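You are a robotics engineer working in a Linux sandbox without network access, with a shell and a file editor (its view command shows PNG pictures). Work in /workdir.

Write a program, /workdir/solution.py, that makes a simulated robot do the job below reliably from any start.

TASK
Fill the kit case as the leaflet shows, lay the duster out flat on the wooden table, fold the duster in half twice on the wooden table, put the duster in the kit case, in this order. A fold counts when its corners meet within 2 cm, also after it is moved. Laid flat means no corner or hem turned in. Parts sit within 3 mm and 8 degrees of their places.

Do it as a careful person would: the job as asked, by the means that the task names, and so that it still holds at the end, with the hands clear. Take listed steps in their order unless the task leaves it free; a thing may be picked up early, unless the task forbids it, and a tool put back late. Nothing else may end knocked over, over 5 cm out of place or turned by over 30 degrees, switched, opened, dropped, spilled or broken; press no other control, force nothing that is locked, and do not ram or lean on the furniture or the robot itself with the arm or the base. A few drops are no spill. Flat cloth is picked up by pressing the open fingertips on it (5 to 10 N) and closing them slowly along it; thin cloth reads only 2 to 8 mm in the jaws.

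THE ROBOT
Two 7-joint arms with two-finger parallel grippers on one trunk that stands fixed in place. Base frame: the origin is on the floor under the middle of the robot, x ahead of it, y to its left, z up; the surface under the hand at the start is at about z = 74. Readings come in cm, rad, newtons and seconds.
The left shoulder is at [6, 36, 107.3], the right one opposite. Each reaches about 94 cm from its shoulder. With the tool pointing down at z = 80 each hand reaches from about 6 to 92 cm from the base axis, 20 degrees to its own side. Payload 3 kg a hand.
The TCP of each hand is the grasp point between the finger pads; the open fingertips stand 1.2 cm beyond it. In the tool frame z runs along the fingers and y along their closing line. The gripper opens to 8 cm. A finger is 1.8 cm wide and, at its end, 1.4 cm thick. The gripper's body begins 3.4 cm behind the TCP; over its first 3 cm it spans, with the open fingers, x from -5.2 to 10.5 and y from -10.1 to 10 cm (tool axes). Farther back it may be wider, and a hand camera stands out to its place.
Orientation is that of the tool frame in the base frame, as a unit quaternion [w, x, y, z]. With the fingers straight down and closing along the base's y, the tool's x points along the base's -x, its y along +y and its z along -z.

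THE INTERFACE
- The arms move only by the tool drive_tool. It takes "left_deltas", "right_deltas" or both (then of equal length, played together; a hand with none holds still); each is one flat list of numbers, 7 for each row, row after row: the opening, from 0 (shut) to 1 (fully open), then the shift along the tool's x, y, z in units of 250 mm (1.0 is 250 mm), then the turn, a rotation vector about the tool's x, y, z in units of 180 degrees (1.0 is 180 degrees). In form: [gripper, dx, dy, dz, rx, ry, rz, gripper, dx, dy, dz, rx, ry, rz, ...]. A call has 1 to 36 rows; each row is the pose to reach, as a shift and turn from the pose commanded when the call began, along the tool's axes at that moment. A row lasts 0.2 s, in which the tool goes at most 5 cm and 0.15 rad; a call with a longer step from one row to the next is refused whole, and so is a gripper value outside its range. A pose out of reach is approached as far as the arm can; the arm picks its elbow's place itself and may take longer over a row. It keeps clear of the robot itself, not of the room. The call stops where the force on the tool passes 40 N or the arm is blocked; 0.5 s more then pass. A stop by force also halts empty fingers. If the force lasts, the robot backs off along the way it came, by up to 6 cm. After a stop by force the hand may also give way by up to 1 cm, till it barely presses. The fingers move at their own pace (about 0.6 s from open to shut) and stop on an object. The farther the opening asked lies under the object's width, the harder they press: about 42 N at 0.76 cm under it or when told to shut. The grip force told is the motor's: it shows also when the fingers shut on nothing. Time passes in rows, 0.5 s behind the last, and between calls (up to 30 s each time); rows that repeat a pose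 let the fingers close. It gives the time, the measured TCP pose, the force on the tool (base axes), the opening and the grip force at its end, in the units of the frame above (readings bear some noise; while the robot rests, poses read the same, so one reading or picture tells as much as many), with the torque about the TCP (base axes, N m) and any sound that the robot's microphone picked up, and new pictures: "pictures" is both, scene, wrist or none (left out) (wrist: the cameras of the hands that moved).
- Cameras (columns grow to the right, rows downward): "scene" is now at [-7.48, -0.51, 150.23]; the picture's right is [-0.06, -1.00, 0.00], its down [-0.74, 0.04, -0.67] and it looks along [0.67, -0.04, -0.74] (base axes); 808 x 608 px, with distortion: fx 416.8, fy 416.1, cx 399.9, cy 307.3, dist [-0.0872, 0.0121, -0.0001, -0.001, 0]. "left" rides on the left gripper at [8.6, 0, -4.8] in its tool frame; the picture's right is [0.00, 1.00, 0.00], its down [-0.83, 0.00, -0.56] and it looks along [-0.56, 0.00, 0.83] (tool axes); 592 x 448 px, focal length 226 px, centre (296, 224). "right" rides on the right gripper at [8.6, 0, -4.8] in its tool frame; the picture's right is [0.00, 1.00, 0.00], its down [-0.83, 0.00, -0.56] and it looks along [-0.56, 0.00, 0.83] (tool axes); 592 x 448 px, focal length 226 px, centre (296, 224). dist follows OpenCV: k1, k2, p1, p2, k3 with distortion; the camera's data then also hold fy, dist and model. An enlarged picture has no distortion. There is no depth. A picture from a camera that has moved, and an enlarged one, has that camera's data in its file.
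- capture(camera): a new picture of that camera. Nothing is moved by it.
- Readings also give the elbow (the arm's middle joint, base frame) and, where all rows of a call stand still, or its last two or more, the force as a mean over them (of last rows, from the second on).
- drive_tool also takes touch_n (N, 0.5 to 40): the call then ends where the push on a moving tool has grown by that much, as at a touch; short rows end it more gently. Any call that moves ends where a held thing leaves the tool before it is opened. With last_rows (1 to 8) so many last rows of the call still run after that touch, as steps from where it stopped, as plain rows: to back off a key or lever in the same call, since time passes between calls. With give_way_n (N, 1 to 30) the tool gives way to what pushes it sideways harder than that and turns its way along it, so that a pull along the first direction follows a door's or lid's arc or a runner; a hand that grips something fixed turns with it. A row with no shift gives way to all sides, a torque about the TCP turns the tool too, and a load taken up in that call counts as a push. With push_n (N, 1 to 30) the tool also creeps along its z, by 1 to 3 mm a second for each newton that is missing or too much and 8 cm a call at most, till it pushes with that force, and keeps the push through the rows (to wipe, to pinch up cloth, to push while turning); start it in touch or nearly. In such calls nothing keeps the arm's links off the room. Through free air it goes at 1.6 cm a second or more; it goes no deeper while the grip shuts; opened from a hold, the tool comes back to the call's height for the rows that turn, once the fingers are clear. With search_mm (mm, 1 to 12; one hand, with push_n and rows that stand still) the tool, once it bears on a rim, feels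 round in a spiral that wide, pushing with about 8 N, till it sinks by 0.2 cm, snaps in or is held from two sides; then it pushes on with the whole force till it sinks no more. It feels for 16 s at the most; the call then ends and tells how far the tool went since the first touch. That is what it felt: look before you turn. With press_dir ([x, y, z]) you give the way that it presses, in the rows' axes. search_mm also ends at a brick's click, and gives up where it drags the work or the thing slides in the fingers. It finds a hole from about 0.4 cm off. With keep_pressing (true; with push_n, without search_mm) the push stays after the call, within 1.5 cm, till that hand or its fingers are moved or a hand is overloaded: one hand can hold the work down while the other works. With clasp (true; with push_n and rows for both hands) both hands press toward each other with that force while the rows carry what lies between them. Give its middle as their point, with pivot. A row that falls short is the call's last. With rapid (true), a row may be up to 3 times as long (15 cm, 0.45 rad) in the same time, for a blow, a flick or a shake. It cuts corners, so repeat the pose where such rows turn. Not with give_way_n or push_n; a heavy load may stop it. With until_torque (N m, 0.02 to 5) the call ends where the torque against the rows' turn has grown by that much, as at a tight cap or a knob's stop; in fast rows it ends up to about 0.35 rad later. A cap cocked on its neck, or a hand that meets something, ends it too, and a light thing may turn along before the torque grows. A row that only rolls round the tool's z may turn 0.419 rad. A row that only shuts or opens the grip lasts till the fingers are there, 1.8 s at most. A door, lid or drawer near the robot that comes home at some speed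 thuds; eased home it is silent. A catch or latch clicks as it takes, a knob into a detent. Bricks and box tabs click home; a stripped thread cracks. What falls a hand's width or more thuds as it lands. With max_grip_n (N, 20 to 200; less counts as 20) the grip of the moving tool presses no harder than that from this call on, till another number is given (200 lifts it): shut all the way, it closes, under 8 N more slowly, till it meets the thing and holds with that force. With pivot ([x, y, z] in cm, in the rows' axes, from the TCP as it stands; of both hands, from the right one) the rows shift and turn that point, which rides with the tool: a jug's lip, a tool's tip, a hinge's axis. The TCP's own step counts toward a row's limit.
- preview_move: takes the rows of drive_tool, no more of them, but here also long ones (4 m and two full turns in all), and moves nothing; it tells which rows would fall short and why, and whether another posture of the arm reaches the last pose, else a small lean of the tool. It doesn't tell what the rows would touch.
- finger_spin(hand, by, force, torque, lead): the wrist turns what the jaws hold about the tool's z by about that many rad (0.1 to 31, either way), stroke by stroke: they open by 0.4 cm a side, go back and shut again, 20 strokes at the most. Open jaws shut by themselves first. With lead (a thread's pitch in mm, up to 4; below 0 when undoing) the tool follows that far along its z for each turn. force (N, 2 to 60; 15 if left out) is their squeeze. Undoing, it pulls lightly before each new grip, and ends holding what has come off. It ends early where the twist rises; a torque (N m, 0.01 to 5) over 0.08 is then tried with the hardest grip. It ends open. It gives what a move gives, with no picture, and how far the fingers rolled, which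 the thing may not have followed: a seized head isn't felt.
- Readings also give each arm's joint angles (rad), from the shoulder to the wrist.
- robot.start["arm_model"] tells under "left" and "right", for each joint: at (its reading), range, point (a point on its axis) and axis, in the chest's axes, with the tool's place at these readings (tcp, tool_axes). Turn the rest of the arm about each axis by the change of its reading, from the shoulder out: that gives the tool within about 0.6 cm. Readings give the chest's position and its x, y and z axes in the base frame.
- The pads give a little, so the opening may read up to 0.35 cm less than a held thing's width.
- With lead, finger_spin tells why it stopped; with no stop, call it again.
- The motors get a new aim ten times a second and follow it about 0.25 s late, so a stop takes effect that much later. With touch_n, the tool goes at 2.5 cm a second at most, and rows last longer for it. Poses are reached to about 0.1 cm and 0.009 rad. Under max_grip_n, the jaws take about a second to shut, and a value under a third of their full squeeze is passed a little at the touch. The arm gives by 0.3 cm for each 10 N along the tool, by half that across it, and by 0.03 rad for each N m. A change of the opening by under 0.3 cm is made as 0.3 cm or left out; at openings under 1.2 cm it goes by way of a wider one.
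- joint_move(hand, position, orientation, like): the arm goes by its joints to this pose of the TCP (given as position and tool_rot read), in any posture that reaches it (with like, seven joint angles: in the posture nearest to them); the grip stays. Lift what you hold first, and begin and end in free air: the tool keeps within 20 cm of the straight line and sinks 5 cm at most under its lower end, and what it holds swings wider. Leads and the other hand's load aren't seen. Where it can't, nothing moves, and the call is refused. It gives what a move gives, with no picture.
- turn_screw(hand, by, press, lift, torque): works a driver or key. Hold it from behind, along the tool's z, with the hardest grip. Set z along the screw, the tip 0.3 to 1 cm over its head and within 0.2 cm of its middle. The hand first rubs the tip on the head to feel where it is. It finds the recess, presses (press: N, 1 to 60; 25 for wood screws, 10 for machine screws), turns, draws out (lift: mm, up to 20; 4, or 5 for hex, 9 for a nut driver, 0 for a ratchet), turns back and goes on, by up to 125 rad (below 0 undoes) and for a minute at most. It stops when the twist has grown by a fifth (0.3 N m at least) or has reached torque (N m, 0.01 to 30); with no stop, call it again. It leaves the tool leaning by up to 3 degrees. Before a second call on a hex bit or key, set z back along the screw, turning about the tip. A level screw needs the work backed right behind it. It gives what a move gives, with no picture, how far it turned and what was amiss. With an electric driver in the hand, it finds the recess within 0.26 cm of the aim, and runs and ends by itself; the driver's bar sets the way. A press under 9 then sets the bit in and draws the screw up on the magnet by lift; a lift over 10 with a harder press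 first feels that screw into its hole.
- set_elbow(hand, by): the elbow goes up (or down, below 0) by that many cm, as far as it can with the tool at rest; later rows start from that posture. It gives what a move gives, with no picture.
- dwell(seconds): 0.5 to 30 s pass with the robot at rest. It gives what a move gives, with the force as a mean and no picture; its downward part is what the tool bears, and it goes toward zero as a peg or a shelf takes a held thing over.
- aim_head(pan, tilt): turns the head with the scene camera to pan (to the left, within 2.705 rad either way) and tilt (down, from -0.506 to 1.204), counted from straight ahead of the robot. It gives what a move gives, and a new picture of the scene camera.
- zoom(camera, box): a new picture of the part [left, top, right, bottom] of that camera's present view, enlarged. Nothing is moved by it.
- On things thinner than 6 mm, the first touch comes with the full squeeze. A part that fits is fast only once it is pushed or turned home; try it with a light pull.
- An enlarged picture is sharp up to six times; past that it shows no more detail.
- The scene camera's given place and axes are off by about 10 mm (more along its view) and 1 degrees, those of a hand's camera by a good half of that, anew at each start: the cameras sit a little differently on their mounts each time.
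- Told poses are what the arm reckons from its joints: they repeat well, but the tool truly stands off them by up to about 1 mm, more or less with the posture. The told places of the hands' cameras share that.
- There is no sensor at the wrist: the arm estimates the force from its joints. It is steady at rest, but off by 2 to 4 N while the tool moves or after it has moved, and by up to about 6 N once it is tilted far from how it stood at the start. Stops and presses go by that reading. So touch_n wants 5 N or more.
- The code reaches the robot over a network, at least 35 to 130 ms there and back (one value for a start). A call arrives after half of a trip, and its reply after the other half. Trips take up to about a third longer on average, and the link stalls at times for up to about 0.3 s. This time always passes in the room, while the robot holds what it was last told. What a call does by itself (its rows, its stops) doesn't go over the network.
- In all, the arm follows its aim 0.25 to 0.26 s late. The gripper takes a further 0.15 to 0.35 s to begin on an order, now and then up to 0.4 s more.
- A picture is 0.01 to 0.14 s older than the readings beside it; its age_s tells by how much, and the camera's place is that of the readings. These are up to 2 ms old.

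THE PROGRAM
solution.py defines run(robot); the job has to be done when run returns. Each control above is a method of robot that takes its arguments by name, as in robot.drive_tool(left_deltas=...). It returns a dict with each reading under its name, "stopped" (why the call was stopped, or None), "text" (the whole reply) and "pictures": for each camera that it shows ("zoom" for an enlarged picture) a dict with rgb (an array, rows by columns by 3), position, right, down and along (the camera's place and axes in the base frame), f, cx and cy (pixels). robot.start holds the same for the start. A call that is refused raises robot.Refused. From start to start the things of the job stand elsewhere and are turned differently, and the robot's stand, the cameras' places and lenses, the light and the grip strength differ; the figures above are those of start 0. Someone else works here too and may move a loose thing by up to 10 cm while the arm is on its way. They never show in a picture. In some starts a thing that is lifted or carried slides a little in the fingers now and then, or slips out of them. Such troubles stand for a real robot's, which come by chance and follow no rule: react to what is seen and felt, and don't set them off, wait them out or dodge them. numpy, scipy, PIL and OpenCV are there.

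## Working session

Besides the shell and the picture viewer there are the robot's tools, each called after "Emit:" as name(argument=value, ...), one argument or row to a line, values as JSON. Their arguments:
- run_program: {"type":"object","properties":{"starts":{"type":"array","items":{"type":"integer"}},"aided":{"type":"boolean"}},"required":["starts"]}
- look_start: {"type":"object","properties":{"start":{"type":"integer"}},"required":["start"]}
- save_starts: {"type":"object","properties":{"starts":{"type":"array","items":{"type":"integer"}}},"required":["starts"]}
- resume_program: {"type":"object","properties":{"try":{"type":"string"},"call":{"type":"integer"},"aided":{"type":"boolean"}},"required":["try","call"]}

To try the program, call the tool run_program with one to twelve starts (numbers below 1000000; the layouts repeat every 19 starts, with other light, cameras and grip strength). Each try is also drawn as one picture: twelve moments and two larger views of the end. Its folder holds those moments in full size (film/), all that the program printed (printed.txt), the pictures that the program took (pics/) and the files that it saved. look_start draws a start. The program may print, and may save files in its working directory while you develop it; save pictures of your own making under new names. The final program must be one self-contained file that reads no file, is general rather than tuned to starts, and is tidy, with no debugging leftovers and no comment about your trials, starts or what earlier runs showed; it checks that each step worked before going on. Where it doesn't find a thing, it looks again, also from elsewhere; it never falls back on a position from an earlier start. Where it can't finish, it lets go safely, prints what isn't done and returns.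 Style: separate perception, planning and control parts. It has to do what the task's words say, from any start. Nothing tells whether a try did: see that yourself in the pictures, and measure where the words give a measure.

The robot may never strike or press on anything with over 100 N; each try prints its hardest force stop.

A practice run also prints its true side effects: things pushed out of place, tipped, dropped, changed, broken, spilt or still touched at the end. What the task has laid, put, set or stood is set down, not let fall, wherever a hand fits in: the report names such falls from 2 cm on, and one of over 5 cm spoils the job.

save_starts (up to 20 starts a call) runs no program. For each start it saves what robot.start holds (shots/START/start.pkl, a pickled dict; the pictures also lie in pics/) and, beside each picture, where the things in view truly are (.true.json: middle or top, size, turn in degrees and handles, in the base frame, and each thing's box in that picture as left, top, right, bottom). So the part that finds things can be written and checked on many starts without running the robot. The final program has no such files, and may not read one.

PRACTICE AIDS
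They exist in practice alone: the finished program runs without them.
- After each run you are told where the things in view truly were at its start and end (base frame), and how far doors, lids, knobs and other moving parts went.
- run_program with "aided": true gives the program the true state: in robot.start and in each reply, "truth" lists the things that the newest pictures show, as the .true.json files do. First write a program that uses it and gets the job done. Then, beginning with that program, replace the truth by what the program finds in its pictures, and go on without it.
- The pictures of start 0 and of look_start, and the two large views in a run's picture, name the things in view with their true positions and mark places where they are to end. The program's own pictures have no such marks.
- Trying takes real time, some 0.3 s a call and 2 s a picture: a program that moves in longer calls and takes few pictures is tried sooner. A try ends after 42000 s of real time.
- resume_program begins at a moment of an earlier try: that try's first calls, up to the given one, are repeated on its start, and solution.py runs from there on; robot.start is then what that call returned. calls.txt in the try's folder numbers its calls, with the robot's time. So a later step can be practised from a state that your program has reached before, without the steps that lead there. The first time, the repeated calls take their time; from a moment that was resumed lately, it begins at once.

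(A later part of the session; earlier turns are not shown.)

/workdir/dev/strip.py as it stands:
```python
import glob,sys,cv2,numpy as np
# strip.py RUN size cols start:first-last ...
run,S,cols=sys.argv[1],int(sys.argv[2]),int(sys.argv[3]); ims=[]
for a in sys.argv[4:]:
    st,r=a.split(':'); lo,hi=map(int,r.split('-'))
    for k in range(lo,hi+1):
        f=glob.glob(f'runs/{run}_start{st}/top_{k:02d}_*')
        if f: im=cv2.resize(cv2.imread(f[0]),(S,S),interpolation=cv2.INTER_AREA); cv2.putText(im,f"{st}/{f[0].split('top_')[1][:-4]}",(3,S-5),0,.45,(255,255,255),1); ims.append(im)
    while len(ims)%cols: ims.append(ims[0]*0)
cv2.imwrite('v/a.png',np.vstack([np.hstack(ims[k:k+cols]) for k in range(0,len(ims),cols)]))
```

```bash
cd /workdir; python3 dev/strip.py 068 300 6 2:4-9 8:4-8; cp v/a.png v/b.png; python3 dev/strip.py 067 300 6 0:9-11 1:8-10;  python3 -c "
import cv2,numpy as np
cv2.imwrite('v/a.png',np.vstack([cv2.imread('v/b.png'),cv2.imread('v/a.png')]))"; for r in 068_start2 068_start8 067_start0 067_start1; do echo $r; grep -h "^LOOK" runs/$r/log.txt | cut -c1-55 | sed -n 4,11p; done
```

```text
068_start2
LOOK 4 away t 158.1 call 91 area 1006 short 2.9 ([[60.0
LOOK 5 smooth t 173.3 call 102 area 1041 short 2.1 ([[6
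LOOK 6 smooth t 188.0 call 113 area 1042 short 2.0 ([[6
LOOK 7 fetch t 207.1 call 127 area 1025 short 1.9 ([[62
LOOK 8 away t 258.9 call 154 area 1003 short 2.9 ([[30.
LOOK 9 smooth t 273.8 call 165 area 1020 short 2.4 ([[3
LOOK 10 smooth t 288.3 call 176 area 1051 short 1.4 ([[
LOOK 11 away t 343.6 call 204 area 1001 short 2.5 ([[28
068_start8
LOOK 4 away t 146.6 call 87 area 1038 short 1.8 ([[64.9
LOOK 5 smooth t 169.8 call 104 area 1054 short 2.0 ([[6
LOOK 6 smooth t 196.5 call 123 area 1081 short 1.2 ([[6
LOOK 7 away t 253.6 call 151 area 1068 short 1.1 ([[65.
LOOK 8 smooth t 282.4 call 168 area 1107 short 0.5 ([[6
LOOK 9 fold1 t 323.4 call 184 area 555 short 10.2 ([[41
LOOK 10 fold2 t 418.1 call 221 area 320 short 10.2 ([[3
LOOK 11 unfold t 434.6 call 242 area 321 short 10.2 ([[
067_start0
LOOK 4 away t 154.8 call 88 area 308 short 13.3 ([[72.7
LOOK 5 away t 183.9 call 110 area 297 short 12.8 ([[72.
LOOK 6 drag t 214.7 call 128 area 405 short 13.6 ([[37.
LOOK 7 toward t 261.2 call 144 area 463 short 10.7 ([[5
LOOK 8 away t 309.1 call 164 area 929 short 4.5 ([[50.1
LOOK 9 toward t 353.9 call 183 area 983 short 2.0 ([[70
LOOK 10 smooth t 377.9 call 200 area 1091 short 2.0 ([[
LOOK 11 smooth t 399.5 call 217 area 1100 short 2.0 ([[
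067_start1
LOOK 4 drag t 158.3 call 92 area 322 short 12.0 ([[50.0
LOOK 5 toward t 204.6 call 111 area 703 short 12.3 ([[3
LOOK 6 away t 253.2 call 131 area 850 short 5.7 ([[73.9
LOOK 7 toward t 313.9 call 158 area 849 short 6.2 ([[36
LOOK 8 away t 358.9 call 178 area 939 short 3.5 ([[72.8
LOOK 9 away t 406.3 call 197 area 985 short 2.8 ([[40.8
LOOK 10 smooth t 429.0 call 215 area 1075 short 1.3 ([[
LOOK 11 smooth t 452.0 call 232 area 1071 short 1.2 ([[
```

View /workdir/v/a.png

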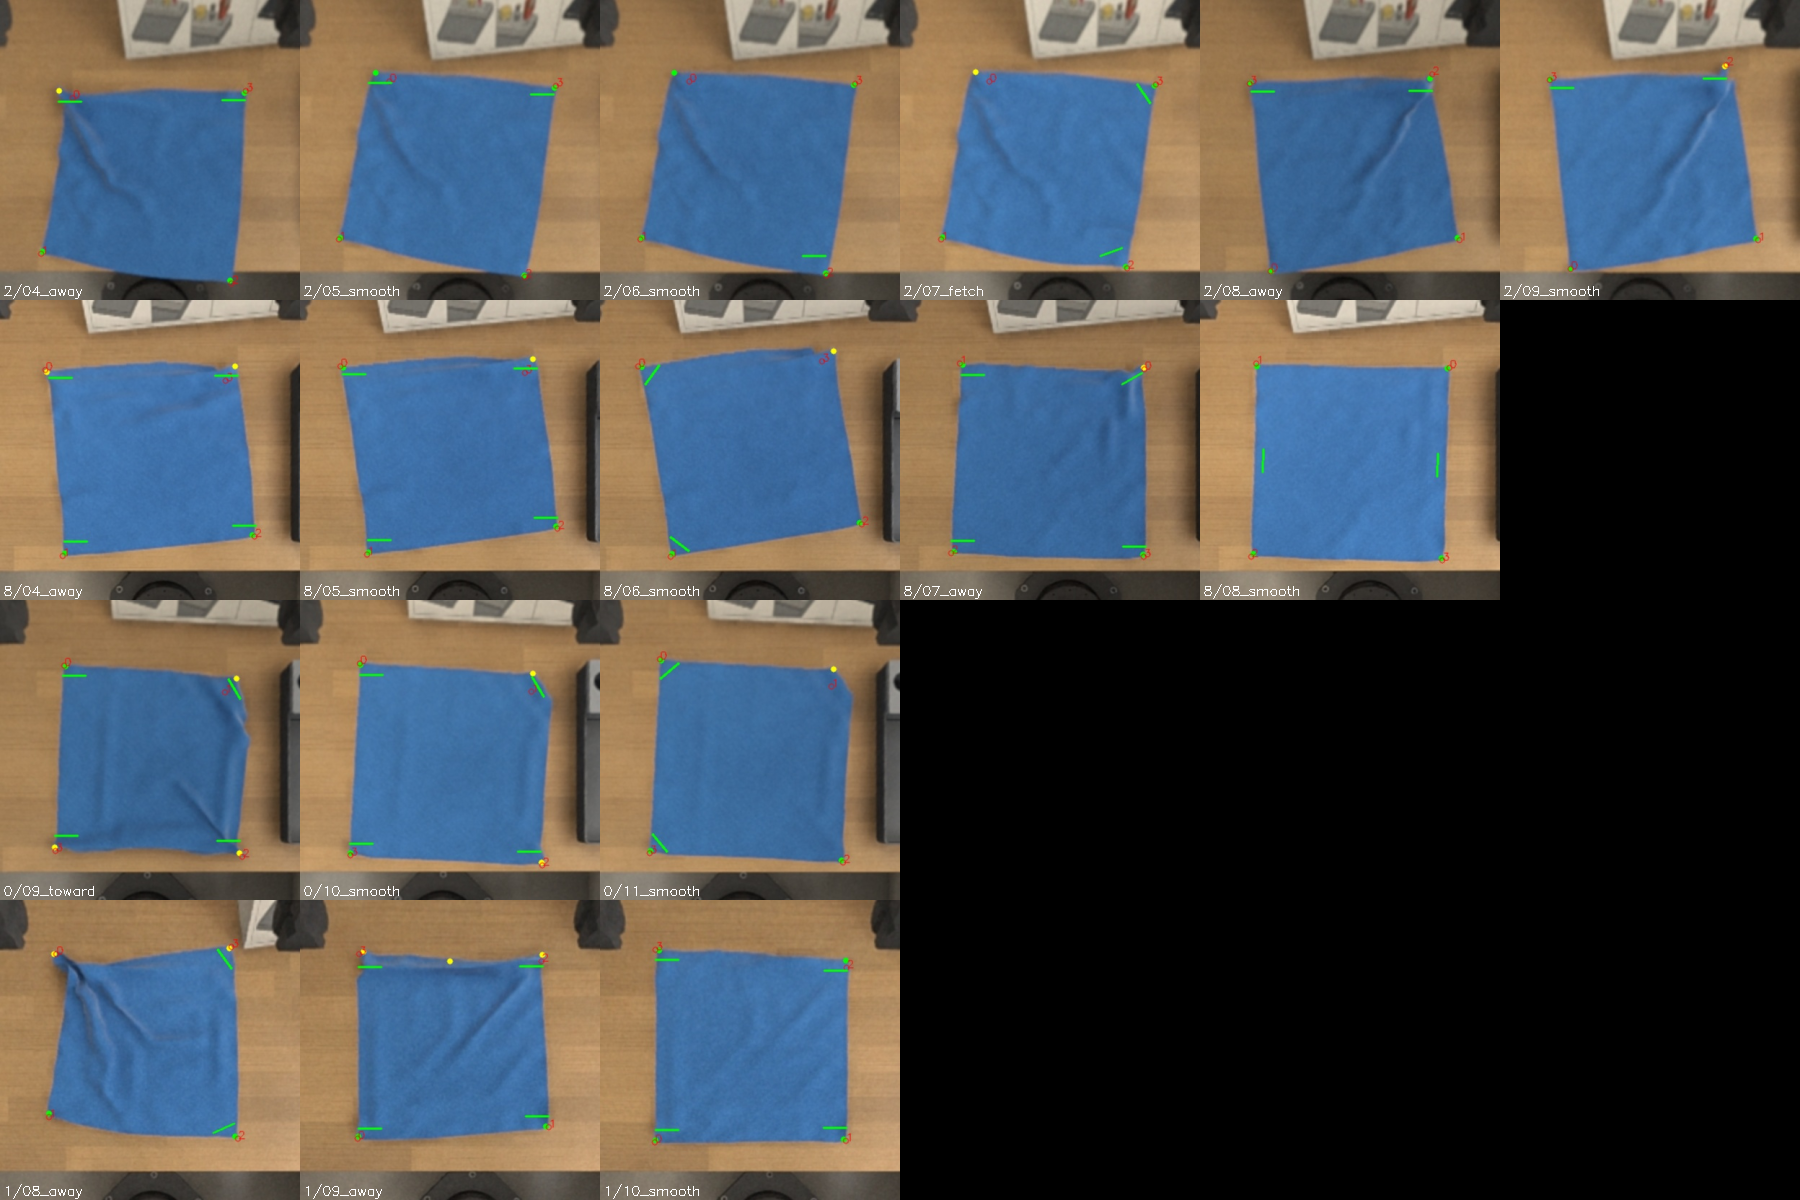

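```bash
cd /workdir; for s in 198 199 203; do echo == $s; awk '/^SCOOP fold2/{f=1} f{print} /^FOLDED stow/{if(f)exit}' runs/077_start$s/log.txt | grep -v PREVIEW | cut -c1-210 | head -34; done
```

```text
== 198
SCOOP fold2 True left 0.24
REL scooped [37.3 23.3 74.1] [[0.0, 0.3, 0.1], [-8.2, -30.5, 3.8], [-8.3, -30.8, 4.2]] max 32.4 top 78.3 [0.24, 7.96] call 328
   #330 t=548.2 r24  r [ 42.63 -10.73  84.11] a=[163 -16   0] F=[ 0 -2 -2] w=4.95 e=6 
   #331 t=549.1 r2  r [ 42.6  -10.81  78.6 ] a=[162 -16   0] F=[ 1  0 -1] w=4.95 e=8 
   #332 t=550.2 r2  r [ 42.59 -10.85  76.07] a=[163 -16   0] F=[ 1 -1  0] w=4.95 e=9 
   #333 t=555.3 r11 {'push_n': 9.0, 'press_dir': [0.27834821674080845, -2.5997218297629798e-05, 0.9604802286155384], 'max_grip_n': 30} r [ 42.69 -10.66  75.6 ] a=[163 -16   0] F=[ 1  0 10] w=0.44 e=9 
   #334 t=556.5 r1 {'max_grip_n': 200} r [ 42.61 -10.88  75.77] a=[163 -16   0] F=[ 0  0 -2] w=0.37 e=9 
PINCH fold2 0.0 {'right': 0.37} [(5.0, 9.0, [163, -16, 0], 29, 0.639)]
   #335 t=560.1 r15  l [32.69  7.75 89.4 ] a=[-18  -8   2] F=[2 0 2] w=0.24 e=-1 | r [46.54  2.42 88.63] a=[164 -27   0] F=[ 0  1 -1] w=0.37 e=6 
REL carried [38.6 21.4 74.1] [[0.1, 0.2, 0.2], [-5.2, -13.8, 16.6], [-5.2, -14.0, 17.2]] max 22.8 top 91.3 [0.24, 0.37] call 336
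REL top [38.6 21.4 74.1] [[0.1, 0.2, 0.2], [-5.2, -13.8, 16.6], [-5.1, -13.9, 17.2]] max 22.7 top 91.3 [0.24, 0.37] call 337
AIM True [37.37 23.38] [53.03 18.76] -> [38.62 21.15] [54.22 15.33]
   #340 t=566.1 r17  l [37.87 19.16 76.74] a=[  1   0 -25] F=[-1 -2 -1] w=0.24 e=13 | r [51.   12.48 76.95] a=[160 -19   0] F=[ 1 -1  0] w=0.37 e=7 
REL carried [38.6 21.4 74.1] [[0.0, 0.3, 0.1], [0.1, -1.7, 3.6], [0.4, -1.5, 4.3]] max 4.6 top 78.4 [0.24, 0.37] call 341
   #342 t=568.9 r11  r [53.05 17.85 80.97] a=[159 -19 -15] F=[ 1 -1  0] w=2.97 e=6 
   #343 t=570.1 r2  r [53.01 17.8  88.06] a=[159 -19 -15] F=[ 1 -2  0] w=2.97 e=6 
   #345 t=576.3 r24  r [ 27.9  -42.02 113.87] a=[0 0 0] F=[1 1 0] w=2.97 e=-17 
   #346 t=578.4 r8  l [39.19 22.53 81.48] a=[  1   0 -25] F=[ 2  0 -2] w=3.1 e=8 
FOLD2 True
   #347 t=579.8 r2  l [39.14 22.56 87.97] a=[  1   0 -25] F=[0 0 0] w=3.1 e=7 
   #349 t=582.7 r7  l [ 34.06  42.03 111.91] a=[0 0 0] F=[3 0 0] w=3.1 e=24 
   #351 t=584.0 set_elbow right -7 
   #352 t=588.0 r13  r [ 55.78 -35.03 109.01] a=[-90   5   0] F=[ 2 -1 -1] w=8.01 e=1 
CASE True [ 49.86 -29.  ] 0.6 ([50.0, -29.0, 76.0], 0.0)
   #356 t=589.9 set_elbow left 15 
   #357 t=593.8 r13  l [ 45.08  12.37 116.04] a=[ 0 20  0] F=[ 0  0 -1] w=7.94 e=3 | r [ 34.19 -29.78 109.95] a=[0 0 0] F=[3 1 1] w=8.01 e=2 
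   #358 t=599.4 joint_move left 0 
LOOK 9 stow t 599.4 call 360 area 264 short 10.9 ([[38.5, 21.7, 74.2], [38.5, 21.5, 74.1], [36.4, 15.8, 75.7], [39.2, 20.8, 77.3]], 0.25, 77.3)
FOLDED stow [16.9 15.1 16.6 16.1] 264 slant -17.1 [[38.4, 21.5], [33.2, 6.3]]
== 199
SCOOP fold2 True left 0.27
REL scooped [44.1 17.2 74.1] [[0.2, 0.5, 0.0], [-4.7, -31.7, 3.9], [-4.6, -31.8, 3.9]] max 32.9 top 78.0 [0.27, 8.01] call 348
   #350 t=591.8 r25  r [ 53.06 -16.09 103.92] a=[168 -16   0] F=[-1  0 -2] w=5.01 e=1 
   #351 t=593.4 r5  r [ 53.34 -16.11  84.03] a=[169 -16   0] F=[-1  0  0] w=5.01 e=4 
   #352 t=594.4 r2  r [ 53.14 -16.15  78.59] a=[169 -16   0] F=[ 0 -2  0] w=5.01 e=5 
   #353 t=595.3 r2  r [ 53.17 -16.15  76.1 ] a=[169 -16   0] F=[ 1 -2  0] w=5.01 e=6 
   #354 t=603.5 r11 {'push_n': 9.0, 'press_dir': [0.275213493894885, 0.004198830011427686, 0.9613739660531199], 'max_grip_n': 30} r [ 53.41 -16.09  75.58] a=[169 -16   0] F=[-3  0  9] w=0.72 e=6 
   #355 t=604.3 r1 {'max_grip_n': 200} r [ 53.18 -16.11  75.62] a=[169 -16   0] F=[-1  0 -1] w=0.69 e=6 
PINCH fold2 0.0 {'right': 0.69} [(5.0, 9.0, [169, -16, 0], 39, 0.735)]
   #356 t=607.8 r15  l [41.71  1.3  89.4 ] a=[-13  -8   2] F=[-1 -1  0] w=0.27 e=2 | r [55.55 -2.59 88.54] a=[169 -27   0] F=[-1  1  0] w=0.69 e=3 
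REL carried [45.8 16.4 74.1] [[0.4, 0.4, 0.0], [-3.1, -15.3, 16.8], [-2.9, -15.4, 17.0]] max 23.4 top 91.1 [0.27, 0.69] call 357
REL top [45.8 16.4 74.1] [[0.4, 0.4, 0.0], [-3.1, -15.3, 16.8], [-2.9, -15.4, 17.0]] max 23.4 top 91.1 [0.27, 0.69] call 358
AIM True [44.39 17.54] [60.52 14.34] -> [46.16 16.59] [61.83 10.96]
   #361 t=612.5 r18  l [45.66 14.5  76.7 ] a=[  2   0 -25] F=[ 0 -2  0] w=0.27 e=8 | r [58.74  8.12 77.11] a=[160 -19   0] F=[0 0 0] w=0.69 e=3 
REL carried [46.  16.6 74.1] [[0.4, 0.5, 0.0], [0.9, -1.5, 3.8], [1.1, -1.5, 4.0]] max 4.5 top 78.1 [0.27, 0.69] call 362
   #363 t=615.3 r11  r [60.55 13.45 80.98] a=[160 -19 -15] F=[ 0 -1  0] w=3.0 e=3 
   #364 t=616.3 r2  r [60.52 13.38 87.91] a=[160 -19 -15] F=[-1  0 -2] w=3.0 e=3 
   #366 t=621.9 r24  r [ 28.16 -47.1  113.95] a=[0 0 0] F=[ 0 -1  0] w=3.0 e=-13 
   #367 t=624.6 r8  l [46.91 17.8  81.44] a=[  1   0 -25] F=[-1 -1  0] w=3.06 e=5 
FOLD2 True
   #368 t=625.6 r2  l [46.92 17.82 88.04] a=[  2   0 -25] F=[ 0 -1  0] w=3.06 e=0 
   #370 t=628.0 r9  l [ 34.03  41.94 112.03] a=[0 0 0] F=[ 2  0 -1] w=3.06 e=-12 
   #372 t=629.3 set_elbow right -5 
   #373 t=632.5 r13  r [ 66.08 -40.02 109.16] a=[-90   5   0] F=[ 1 -1  0] w=8.01 e=-1 
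CASE True [ 59.93 -33.97] 0.9 ([59.9, -33.9, 76.0], 1.0)
   #377 t=634.4 set_elbow left -3 
   #378 t=637.6 r13  l [ 55.22   7.52 115.97] a=[ 0 20  0] F=[ 1 -1  0] w=7.98 e=3 | r [ 44.29 -34.35 109.93] a=[0 0 0] F=[ 0  0 -2] w=8.01 e=4 
LOOK 10 stow t 637.6 call 380 area 281 short 10.0 ([[46.0, 16.8, 74.1], [46.4, 17.2, 74.1], [46.3, 17.2, 74.8], [46.4, 17.1, 75.1]], 0.27, 76.1)
FOLDED stow [16.6 16.7 16.7 16.6] 281 slant -20.2 [[46.2, 17.0], [40.4, 1.5]]
== 203
SCOOP fold2 True left 0.25
REL scooped [37.2 12.9 74.1] [[0.2, -0.4, 0.2], [-7.7, -31.3, 3.8], [-8.0, -31.3, 4.0]] max 32.6 top 78.1 [0.25, 7.98] call 471
   #473 t=877.7 set_elbow right -9 
   #474 t=883.8 r24  r [ 42.41 -21.37  84.08] a=[163 -16   0] F=[-2 -1  2] w=4.98 e=3 
   #475 t=884.9 r2  r [ 42.62 -21.38  78.54] a=[163 -16   0] F=[0 0 0] w=4.98 e=6 
   #476 t=885.8 r2  r [ 42.54 -21.28  76.14] a=[163 -16   0] F=[0 0 1] w=4.98 e=8 
   #477 t=894.2 r11 {'push_n': 9.0, 'press_dir': [0.2741571506525124, -0.0005296853668920326, 0.9616847592530038], 'max_grip_n': 30} r [ 42.63 -21.3   75.66] a=[163 -16   0] F=[-2  0 10] w=0.27 e=8 
   #478 t=894.9 r1 {'max_grip_n': 200} r [ 42.64 -21.29  75.96] a=[163 -16   0] F=[-1  1  2] w=0.27 e=7 
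PINCH fold2 0.0 {'right': 0.27} [(5.0, 9.0, [163, -16, 0], 27, 0.571)]
   #479 t=898.5 r15  l [32.71 -2.85 89.4 ] a=[-18  -8   2] F=[-2  0 -1] w=0.25 e=2 | r [46.41 -8.1  88.62] a=[164 -27   0] F=[-1  1  1] w=0.27 e=5 
REL carried [38.4 11.  74.1] [[0.1, -0.4, 0.2], [-4.5, -14.2, 16.7], [-4.8, -14.2, 17.0]] max 22.7 top 91.1 [0.25, 0.27] call 480
REL top [38.4 11.  74.1] [[0.1, -0.4, 0.2], [-4.5, -14.2, 16.7], [-4.7, -14.2, 17.0]] max 22.6 top 91.1 [0.25, 0.27] call 481
AIM True [37.24 12.97] [53.02  8.38] -> [38.28 10.77] [54.01  5.32]
   #484 t=903.0 r17  l [37.66  8.8  76.74] a=[  2   0 -25] F=[1 0 0] w=0.25 e=13 | r [50.94  2.37 77.05] a=[161 -19   0] F=[0 0 2] w=0.27 e=7 
REL carried [38.2 11.1 74.1] [[0.2, -0.5, 0.2], [0.9, -1.7, 3.7], [0.7, -1.6, 4.1]] max 4.5 top 78.2 [0.25, 0.27] call 485
   #486 t=905.8 r11  r [52.68  7.73 81.03] a=[161 -19 -15] F=[-1  1 -1] w=2.96 e=5 
   #487 t=906.8 r2  r [52.73  7.74 87.92] a=[161 -19 -15] F=[-2  2  0] w=2.96 e=5 
   #489 t=912.3 r24  r [ 27.97 -62.18 114.03] a=[0 0 0] F=[-1  1  1] w=2.96 e=-12 
   #490 t=914.9 r8  l [38.86 12.19 81.4 ] a=[  2   0 -25] F=[ 0  0 -1] w=3.1 e=12 
FOLD2 True
   #491 t=917.0 set_elbow left 4 
   #492 t=918.0 r2  l [38.85 12.2  88.  ] a=[  2   0 -25] F=[0 0 0] w=3.1 e=-3 
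   #494 t=920.4 r9  l [ 34.14  42.02 111.94] a=[0 0 0] F=[ 0 -2  1] w=3.1 e=-10 
   #496 t=921.7 set_elbow right -4 
   #497 t=924.9 r13  r [ 55.68 -55.25 109.07] a=[-90   5   0] F=[0 1 1] w=8.0 e=0 
CASE True [ 49.77 -49.14] -0.7 ([49.8, -49.1, 76.0], -1.0)
   #501 t=926.5 set_elbow left -7 
   #502 t=930.4 r13  l [ 45.07   1.71 116.01] a=[ 0 20  0] F=[ 2 -1  2] w=7.98 e=2 | r [ 34.2  -40.11 110.05] a=[0 0 0] F=[0 3 1] w=8.0 e=5 
LOOK 17 stow t 930.4 call 504 area 274 short 11.2 ([[38.6, 11.8, 75.1], [38.1, 11.1, 74.1], [38.2, 10.6, 74.3], [38.8, 11.8, 74.1]], 0.26, 77.3)
FOLDED stow [17.  14.7 16.6 17.5] 274 slant -17.1 [[38.5, 12.8], [33.4, -3.9]]
```

```bash
cd /workdir; python3 dev/strip.py 077 330 5 198:8-12 199:8-12 203:15-19 193:19-23
```

```text
(no output)
```

View /workdir/v/a.png

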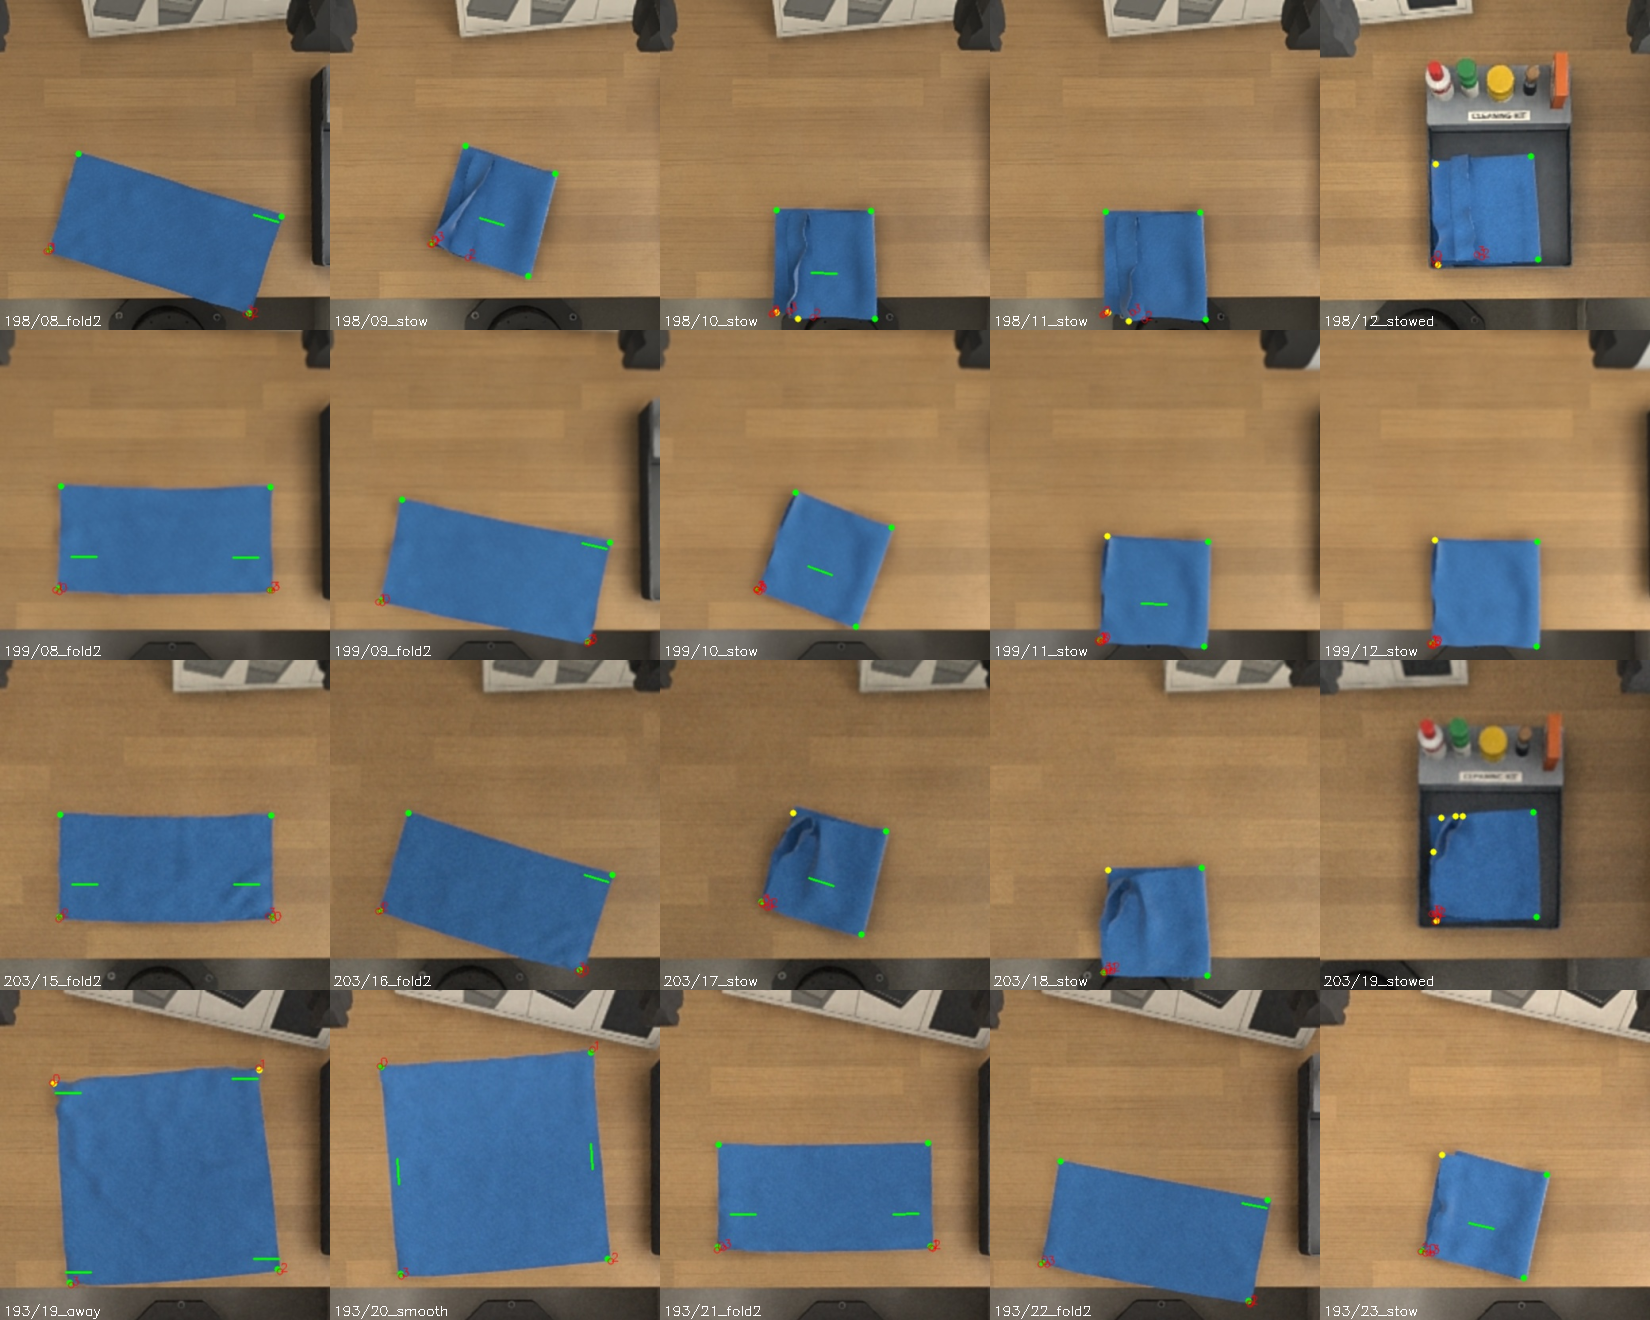

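```bash
cd /workdir; grep -h "^PINCH fold2" runs/07[1-7]*/log.txt | cut -c1-80; awk '/^FOLDED fold2/{f=1} f{print}' runs/077_start205/log.txt | grep -E "FOLDED|push_n" | sed "s/'press_dir.*]} /} /" | cut -c1-200 | head -14; for s in 193 197 199; do grep -E "^FOLDED stow|^REL look" runs/077_start$s/log.txt | cut -c1-150; done
```

```text
PINCH fold2 0.0 {'right': 0.51} [(5.0, 9.0, [156, -16, 0], 22, 0.374)]
PINCH fold2 0.0 {'right': 0.38} [(5.0, 9.0, [169, -16, 0], 40, 0.813)]
PINCH fold2 0.0 {'right': 0.54} [(5.0, 9.0, [169, -16, 0], 44, 0.806)]
PINCH fold2 0.0 {'right': 0.37} [(5.0, 9.0, [163, -16, 0], 29, 0.639)]
PINCH fold2 0.0 {'right': 0.69} [(5.0, 9.0, [169, -16, 0], 39, 0.735)]
PINCH fold2 0.0 {'right': 0.27} [(5.0, 9.0, [163, -16, 0], 27, 0.571)]
FOLDED fold2 [16.4 33.4 16.6 33.4] 557 slant 1.5 [[31.4, 21.4], [32.2, -12.0]]
   #508 t=850.5 r21 {'push_n': 5.0, } l [39.4  13.07 75.61] a=[-24  16   0] F=[1 1 4] w=2.96 e=-5 | r [ 29.18 -10.1   75.59] a=[-24   8   0] F=[0 2 8] w=2.96 e=-6 
FOLDED fold2 [16.4 33.8 16.4 33.7] 560 slant -20.6 [[35.5, 19.5], [23.5, -12.0]]
   #521 t=864.3 r10 {'push_n': 5.0, } l [39.63 13.17 75.58] a=[-24   8   0] F=[-1  1  4] w=3.03 e=-5 | r [ 29.2  -10.24  76.02] a=[-24  16   0] F=[0 0 2] w=2.99 e=-6 
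FOLDED fold2 [16.4 33.4 16.5 33.5] 557 slant -21.2 [[35.7, 19.3], [23.4, -11.9]]
   #534 t=878.7 r10 {'push_n': 5.0, } l [39.58 12.97 75.55] a=[-24   8   0] F=[-1  3  4] w=3.03 e=-5 | r [ 29.09 -10.27  76.04] a=[-24  16   0] F=[0 0 1] w=2.99 e=-7 
FOLDED fold2 [16.5 33.2 16.6 33.3] 555 slant -21.3 [[35.6, 19.1], [23.4, -11.9]]
   #547 t=890.8 r10 {'push_n': 5.0, } l [39.45 12.85 75.56] a=[-24   8   0] F=[2 3 4] w=2.99 e=-5 | r [ 29.2  -10.25  75.8 ] a=[-24  16   0] F=[-2  1  2] w=3.03 e=-7 
FOLDED fold2 [16.5 33.2 16.6 33.3] 554 slant -21.2 [[35.6, 19.1], [23.4, -11.9]]
   #561 t=905.7 r10 {'push_n': 5.0, } l [39.4  12.84 75.59] a=[-24   8   0] F=[1 4 4] w=2.99 e=-5 | r [ 29.11 -10.27  76.09] a=[-24  16   0] F=[2 0 2] w=3.03 e=-7 
FOLDED fold2 [16.5 33.1 16.6 33.2] 553 slant -21.3 [[35.6, 19.0], [23.4, -11.9]]
   #604 t=975.3 r11 {'push_n': 7.0, 'press_dir': [-0.0012307643046331985, 0.0025475820484520783, 0.9999959975144563], 'max_grip_n': 30} r [56.76 -9.31 75.41] a=[-38   0   1] F=[0 2 8] w=0.88 e=-8 
   #624 t=1016.0 r11 {'push_n': 7.0, 'press_dir': [0.20817979145630672, -0.003609025563097952, 0.9780839173423175], 'max_grip_n': 30} l [58.09 17.65 75.36] a=[ 32 -12   0] F=[-3  2  7] w=0.31 e=-3 
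   #663 t=1085.5 r11 {'push_n': 7.0, 'press_dir': [0.0018368431109877525, 0.0007923636949358973, 0.9999979990815782], 'max_grip_n': 30} r [48.11  1.88 75.67] a=[47  0  0] F=[ 0 -1  7] w=0.44 e=-8 
REL look [46.  23.1 74.5] [[0.3, -1.0, 0.7], [0.2, -33.9, -0.3], [0.3, -33.7, -0.4]] max 33.9 top 75.2 [7.99, 7.99] call 555
REL look [43.7 22.5 74.6] [[0.0, -1.0, 0.7], [-6.2, -33.0, -1.0], [-6.1, -32.9, -1.1]] max 33.6 top 75.3 [7.97, 7.99] call 568
FOLDED stow [16.9 17.  16.8 16.7] 286 slant -13.0 [[45.5, 22.2], [41.4, 6.0]]
REL look [45.6 21.2 74.3] [[-0.2, -0.6, 0.4], [0.1, 1.2, 0.2], [-0.1, 0.5, 0.7]] max 1.8 top 76.4 [7.99, 7.99] call 611
FOLDED stow [16.8 17.  16.5 16.8] 284 slant -0.8 [[37.8, 15.5], [36.9, -1.3]]
REL look [38.2 14.5 72.7] [[-0.5, -0.8, 0.8], [-0.7, 1.3, 0.9], [-1.1, 0.4, 1.1]] max 2.1 top 76.1 [7.99, 7.99] call 625
FOLDED stow [16.7 17.1 16.  16.8] 279 slant 0.0 [[37.7, 15.4], [36.9, -1.3]]
REL look [37.9 14.4 72.2] [[-0.5, -0.7, 0.7], [-0.6, 1.2, 0.6], [-1.2, 0.4, 0.9]] max 1.9 top 76.0 [7.99, 7.99] call 639
FOLDED stow [16.7 17.2 14.4 16.9] 265 slant -1.6 [[38.8, 15.6], [36.3, -1.1]]
REL look [38.5 14.4 71. ] [[-0.6, -0.9, 0.5], [-0.5, 1.1, 0.3], [-1.6, 0.3, 0.8]] max 2.0 top 75.9 [7.99, 7.99] call 653
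REL look [49.8 17.2 74.1] [[3.2, 1.3, 0.0], [0.7, -32.1, 0.6], [1.2, -33.2, 0.4]] max 34.6 top 75.8 [8.0, 7.96] call 505
REL look [47.8 17.3 74.1] [[3.4, 0.7, 0.0], [-5.7, -31.5, 0.0], [-5.4, -32.7, -0.3]] max 34.5 top 75.7 [8.0, 7.96] call 518
FOLDED stow [16.7 16.6 18.2 16.7] 293 slant -16.5 [[49.6, 17.6], [45.0, 1.6]]
REL look [49.1 16.8 74.1] [[3.6, 0.4, 0.0], [0.3, 0.7, 0.1], [0.7, 0.9, 0.4]] max 3.6 top 76.5 [8.0, 8.0] call 561
FOLDED stow [16.8 16.8 17.7 16.9] 292 slant -0.4 [[42.8, 10.6], [42.3, -6.3]]
REL look [42.8  9.7 72.8] [[2.7, 1.5, 1.3], [-0.4, 0.8, 0.7], [-0.1, 1.1, 1.1]] max 3.4 top 76.4 [8.0, 8.0] call 575
FOLDED stow [16.8 16.8 17.3 16.8] 287 slant -2.7 [[43.1, 11.2], [41.6, -5.6]]
REL look [43.3 10.2 72.1] [[2.1, 1.6, 2.0], [-0.7, 0.9, 0.9], [-0.7, 1.1, 1.3]] max 3.3 top 76.4 [8.0, 7.96] call 592
FOLDED stow [16.9 16.9 16.8 16.8] 284 slant -0.9 [[42.9, 10.7], [41.5, -6.1]]
REL look [44.3  9.5 70.9] [[0.4, 1.8, 3.1], [-2.0, 1.0, 1.5], [-2.1, 1.2, 1.9]] max 3.6 top 76.4 [8.0, 7.96] call 607
FOLDED stow [16.6 16.8 16.3 16.9] 276 slant -0.3 [[42.8, 10.6], [41.5, -6.3]]
REL look [44.3  9.4 70.8] [[-0.1, 1.8, 2.9], [-2.3, 0.9, 1.1], [-2.5, 1.1, 1.5]] max 3.4 top 76.4 [8.0, 7.96] call 621
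FOLDED stowed [17.4 16.4 15.7 16.5] 275 slant 2.4 [[52.0, -25.0], [51.8, -41.5]]
REL look [ 54.4 -26.4  74.5] [[0.4, 2.0, 0.0], [-2.4, 0.7, 1.2], [-2.0, 0.9, 2.6]] max 3.7 top 77.2 [8.0, 8.0] call 645
REL look [46.  17.9 74.1] [[0.2, 0.6, 0.0], [0.2, -33.1, 0.8], [0.2, -33.5, 0.0]] max 34.1 top 74.9 [8.01, 7.98] call 324
REL look [44.2 17.3 74.1] [[0.2, 0.6, 0.0], [-6.3, -32.3, 0.5], [-6.2, -32.6, -0.7]] max 33.8 top 74.9 [7.98, 8.01] call 337
FOLDED stow [16.6 16.7 16.7 16.6] 281 slant -20.2 [[46.2, 17.0], [40.4, 1.5]]
REL look [46.  16.8 74.1] [[0.4, 0.4, 0.0], [0.3, 0.4, 0.7], [0.4, 0.3, 1.0]] max 1.1 top 76.1 [7.98, 8.01] call 380
FOLDED stow [16.6 16.7 16.7 16.7] 282 slant -2.4 [[38.1, 11.5], [37.3, -5.2]]
REL look [38.2 11.1 73.4] [[0.2, 0.6, 0.2], [-0.1, 0.6, 0.9], [-0.2, 0.2, 1.3]] max 1.3 top 76.1 [7.98, 8.01] call 394
FOLDED stow [16.6 16.6 16.6 16.7] 280 slant -0.3 [[37.7, 10.7], [37.4, -6.0]]
REL look [37.8 10.4 73.1] [[0.1, 0.6, 0.3], [-0.2, 0.5, 0.9], [-0.3, 0.1, 1.3]] max 1.3 top 76.1 [7.98, 8.01] call 408
FOLDED stowed [16.8 15.8 16.9 16.6] 276 slant -3.8 [[47.9, -24.8], [46.7, -41.3]]
REL look [ 47.5 -25.3  74.5] [[0.7, 0.6, 0.0], [0.9, 0.4, 0.5], [0.6, -0.3, 1.2]] max 1.5 top 76.6 [7.98, 8.01] call 433
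```

```bash
cd /workdir; awk '/^FOLDED fold2/{f=1} f{print}' runs/077_start207/log.txt | grep -vE "^REL|^LOOK" | sed "s/'press_dir.*]} /} /" | cut -c1-250 | sed -n 18,40p; cat dev/t_cl3.py; cat dev/t_step.py
```

```text
FOLDED fold2 [16.6 33.4 15.7 33.3] 541 slant -24.0 [[36.2, 10.7], [22.6, -19.7]]
   #343 t=572.6 r3  r [ 27.89 -57.48 113.96] a=[0 0 0] F=[ 0  2 -1] w=8.0 e=-9 
   PREVIEW left hand would fall short: row 2 (row 2: the arm would meet the other arm; short by 6.0 cm and 0.157 rad; no clear posture reaches the last pose from here; it does with the tool turned by [-0.436, 0.279, 0.0] rad about the base axes)
   PREVIEW left hand would fall short: row 2 (row 2: the arm would meet the other arm; short by 16.5 cm and 0.0 rad; no clear posture reaches the last pose from here; it does with the tool turned by [-0.436, 0.279, 0.0] rad about the base axes)
   #347 t=575.8 r11  l [ 34.    42.03 112.04] a=[0 0 0] F=[0 0 0] w=7.97 e=6 
   #348 t=576.9 joint_move left 0 
   PREVIEW left hand would fall short: row 3 (row 3: the arm would meet the other arm; short by 17.5 cm and 0.0 rad; no clear posture reaches the last pose from here; it does with the tool turned by [-0.436, 0.279, 0.0] rad about the base axes)
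SCOOP fold2 False left 7.97
   PREVIEW left hand would fall short: row 2 (row 2: the arm would meet the other arm; short by 6.2 cm and 0.07 rad; no clear posture reaches the last pose from here; it does with the tool turned by [-0.471, 0.227, 0.0] rad about the base axes)
   PREVIEW left hand would fall short: row 3 (row 3: the arm would meet the other arm; short by 16.5 cm and 0.0 rad; no clear posture reaches the last pose from here; it does with the tool turned by [-0.471, 0.227, 0.0] rad about the base axes)
   #354 t=578.0 r1  l [ 33.99  41.98 112.04] a=[0 0 0] F=[0 0 0] w=7.97 e=0 
   #355 t=578.8 joint_move left 0 
   PREVIEW left hand would fall short: row 3 (row 3: the arm would meet the other arm; short by 16.5 cm and 0.0 rad; no clear posture reaches the last pose from here; it does with the tool turned by [-0.471, 0.227, 0.0] rad about the base axes)
SCOOP fold2 False left 7.97
   PREVIEW left hand would fall short: row 2 (row 2: the arm would meet the other arm; short by 6.2 cm and 0.07 rad; no clear posture reaches the last pose from here; it does with the tool turned by [-0.489, 0.175, 0.0] rad about the base axes)
   PREVIEW left hand would fall short: row 3 (row 3: the arm would meet the other arm; short by 16.5 cm and 0.0 rad; no clear posture reaches the last pose from here; it does with the tool turned by [-0.489, 0.175, 0.0] rad about the base axes)
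   #361 t=579.9 r1  l [ 34.03  41.99 112.03] a=[0 0 0] F=[-1  0  0] w=7.97 e=0 
   #362 t=580.6 joint_move left 0 
   PREVIEW left hand would fall short: row 3 (row 3: the arm would meet the other arm; short by 16.5 cm and 0.0 rad; no clear posture reaches the last pose from here; it does with the tool turned by [-0.489, 0.175, 0.0] rad about the base axes)
SCOOP fold2 False left 7.97
   #366 t=584.3 r11  l [ 40.28  -3.29 115.96] a=[ 0 20  0] F=[1 1 0] w=7.97 e=1 | r [ 29.26 -45.33 110.03] a=[0 0 0] F=[2 1 0] w=8.0 e=-2 
FOLDED fold2 [16.6 33.4 15.7 33.3] 542 slant -23.9 [[36.2, 10.7], [22.6, -19.7]]
   #372 t=586.5 r3  r [ 28.1  -57.52 113.95] a=[0 0 0] F=[ 1  1 -1] w=8.0 e=-8 
import glob, pickle
for f in sorted(glob.glob('/workdir/src/*.py')): exec(open(f).read())
np.set_printoptions(precision=1, suppress=True, linewidth=200)
seen = {}
for f in sorted(glob.glob('runs/06[5-8]_*/look01.pkl')):
    D = pickle.load(open(f, 'rb'))
    if 'case' in D: seen[int(f.split('start')[1].split('/')[0]) % 19] = (D['table'], D['case'])
exec(open('dev/setups.py').read())
for k, v in SETUPS.items(): seen.setdefault(k, v[:2])
for k, (table, case) in sorted(seen.items()):
    T = Table.__new__(Table); vars(T).update(table); T.leaflet = np.array(T.leaflet); P = DusterPlanner(T, Case(*case)); F = T.front
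    sq = np.array([[F + 35.5, P.lane - 16.6], [F + 35.5, P.lane + 16.6], [F + 2.2, P.lane + 16.6], [F + 2.2, P.lane - 16.6]])
    f1 = P.first_fold(sq, 0)
    if not f1: print(k, F, 'NO FOLD 1'); continue
    c = f1.centre; strip = c + np.array([[8.3, -16.6], [8.3, 16.6], [-8.3, 16.6], [-8.3, -16.6]])
    sl = P.slide_half(strip); v = heading(P.strip_slant); u = perp(v); C = np.array([F - 2.8, P.strip_end])
    corners = np.array([C + v * 16.6, C + v * 16.6 + u * 33.3, C + u * 33.3, C]); plans = P.turnovers(corners)
    if not plans: print(k, F, 'NO TURNOVER'); continue
    t = plans[0]; steps = t.rise() + t.fall(); go = [s for h in HANDS for s, _ in t.letting_go(h)]
    square = np.array([C + v * 16.6 + u * 16.6, corners[1], corners[2], C + u * 16.6]); s2 = P.slide_quarter(square)
    y = np.clip(square[2, 1], P.case_side + 20, P.strip_end + 26); sc = P.scoops(np.array([[F + 13.8, y - 16.6], [F + 13.8, y], [F - 2.8, y], [F - 2.8, y - 16.6]]))[0]
    print(k, 'F', round(F), 'side', round(P.case_side, 1), 'c', c - [F, 0], 'end', round(P.strip_end, 1), 'slide', bool(sl), round(slant_of(corners), 1), 'scoop str', round(arm_stretch('left', t.scoop.way_in()[1]['left'])), 'gap', round(min(map(arms_gap, steps))), 'bend', round(min(wrist_bend(h, p) for s in steps for h, p in s.items())),
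          'str', [round(f(arm_stretch(h, p) for s in steps + go for h, p in s.items()), 1) for f in (min, max)], 'lean', round(steps[-1]['right'].angles[1]), 'clear', round(min(clearance(P.obstacles, p, 3) for s in steps + go for p in s.values()), 1), 'slide2', s2 and s2[1]['left'][:2], 'str', round(arm_stretch('right', sc.way_in()[1]['right'])))
import glob, pickle, sys
for f in sorted(glob.glob('/workdir/src/*.py')): exec(open(f).read())
np.set_printoptions(precision=1, suppress=True, linewidth=200)
def pic_of(p): return Picture(np.float32(p['rgb']), p['position'], p['axes'], p['f'], p['centre'])
def strips(pattern='runs/06[3-8]_*/look*.pkl'):
    for f in sorted(glob.glob(pattern)):
        D = pickle.load(open(f, 'rb'))
        if D['tag'] != 'fold1' or not D['truth']: continue
        pic = pic_of(D['picture']); c = np.array(D['truth']['own_corners']); m = np.array(D['truth']['centre'])
        sheet = Sheet(Plan(pic, m[:2] - 26, m[:2] + 26, 74.2, .125), 0.2)
        order = sorted(range(4), key=lambda i: (c[i, 1] < c[:, 1].mean(), c[i, 2] * np.sign(c[i, 1] - c[:, 1].mean())))
        yield f, pic, sheet, c[order]
if __name__ == '__main__':
    tiles = []
    for f, pic, sheet, c in strips():
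        if not sheet.found: continue
        q = sheet.quadrilateral(); print(f[5:], sheet.is_half(), sheet.sides(), round(sheet.area), 'L', c[1] - c[0], 'R', c[2] - c[3])
        if not sheet.is_half(): continue
        row = []
        for k, pts in ((2, c[:2]), (3, c[2:])):
            low = q[k] - [1.5, 6.5 if k == 2 else 1.5]; P = Plan(pic, low, low + 8, 74.3, .05); g = brightness(P.rgb * [0, 1, 2])
            mid = np.median(g[blueness(P.rgb) > 0.25]); im = cv2.cvtColor(np.uint8(np.clip((g / mid - 1) * 400 + 140, 0, 255)), cv2.COLOR_GRAY2BGR)[::-1, ::-1].copy()
            for p in pts: cv2.circle(im, (int(159 - (p[1] - low[1]) / .05), int(159 - (p[0] - low[0]) / .05)), 2, (0, 0, 255), -1)
            row.append(im[:160, :160])
        t = np.hstack(row); cv2.putText(t, f[5:-4].replace('_start', ' ').replace('look', ''), (2, 12), 0, .4, (0, 255, 255)); tiles.append(t)
    tiles = tiles[-32:]; tiles += [tiles[0] * 0] * (-len(tiles) % 4)
    cv2.imwrite('v/a.png', np.vstack([np.hstack(tiles[k:k + 4]) for k in range(0, len(tiles), 4)]))
```

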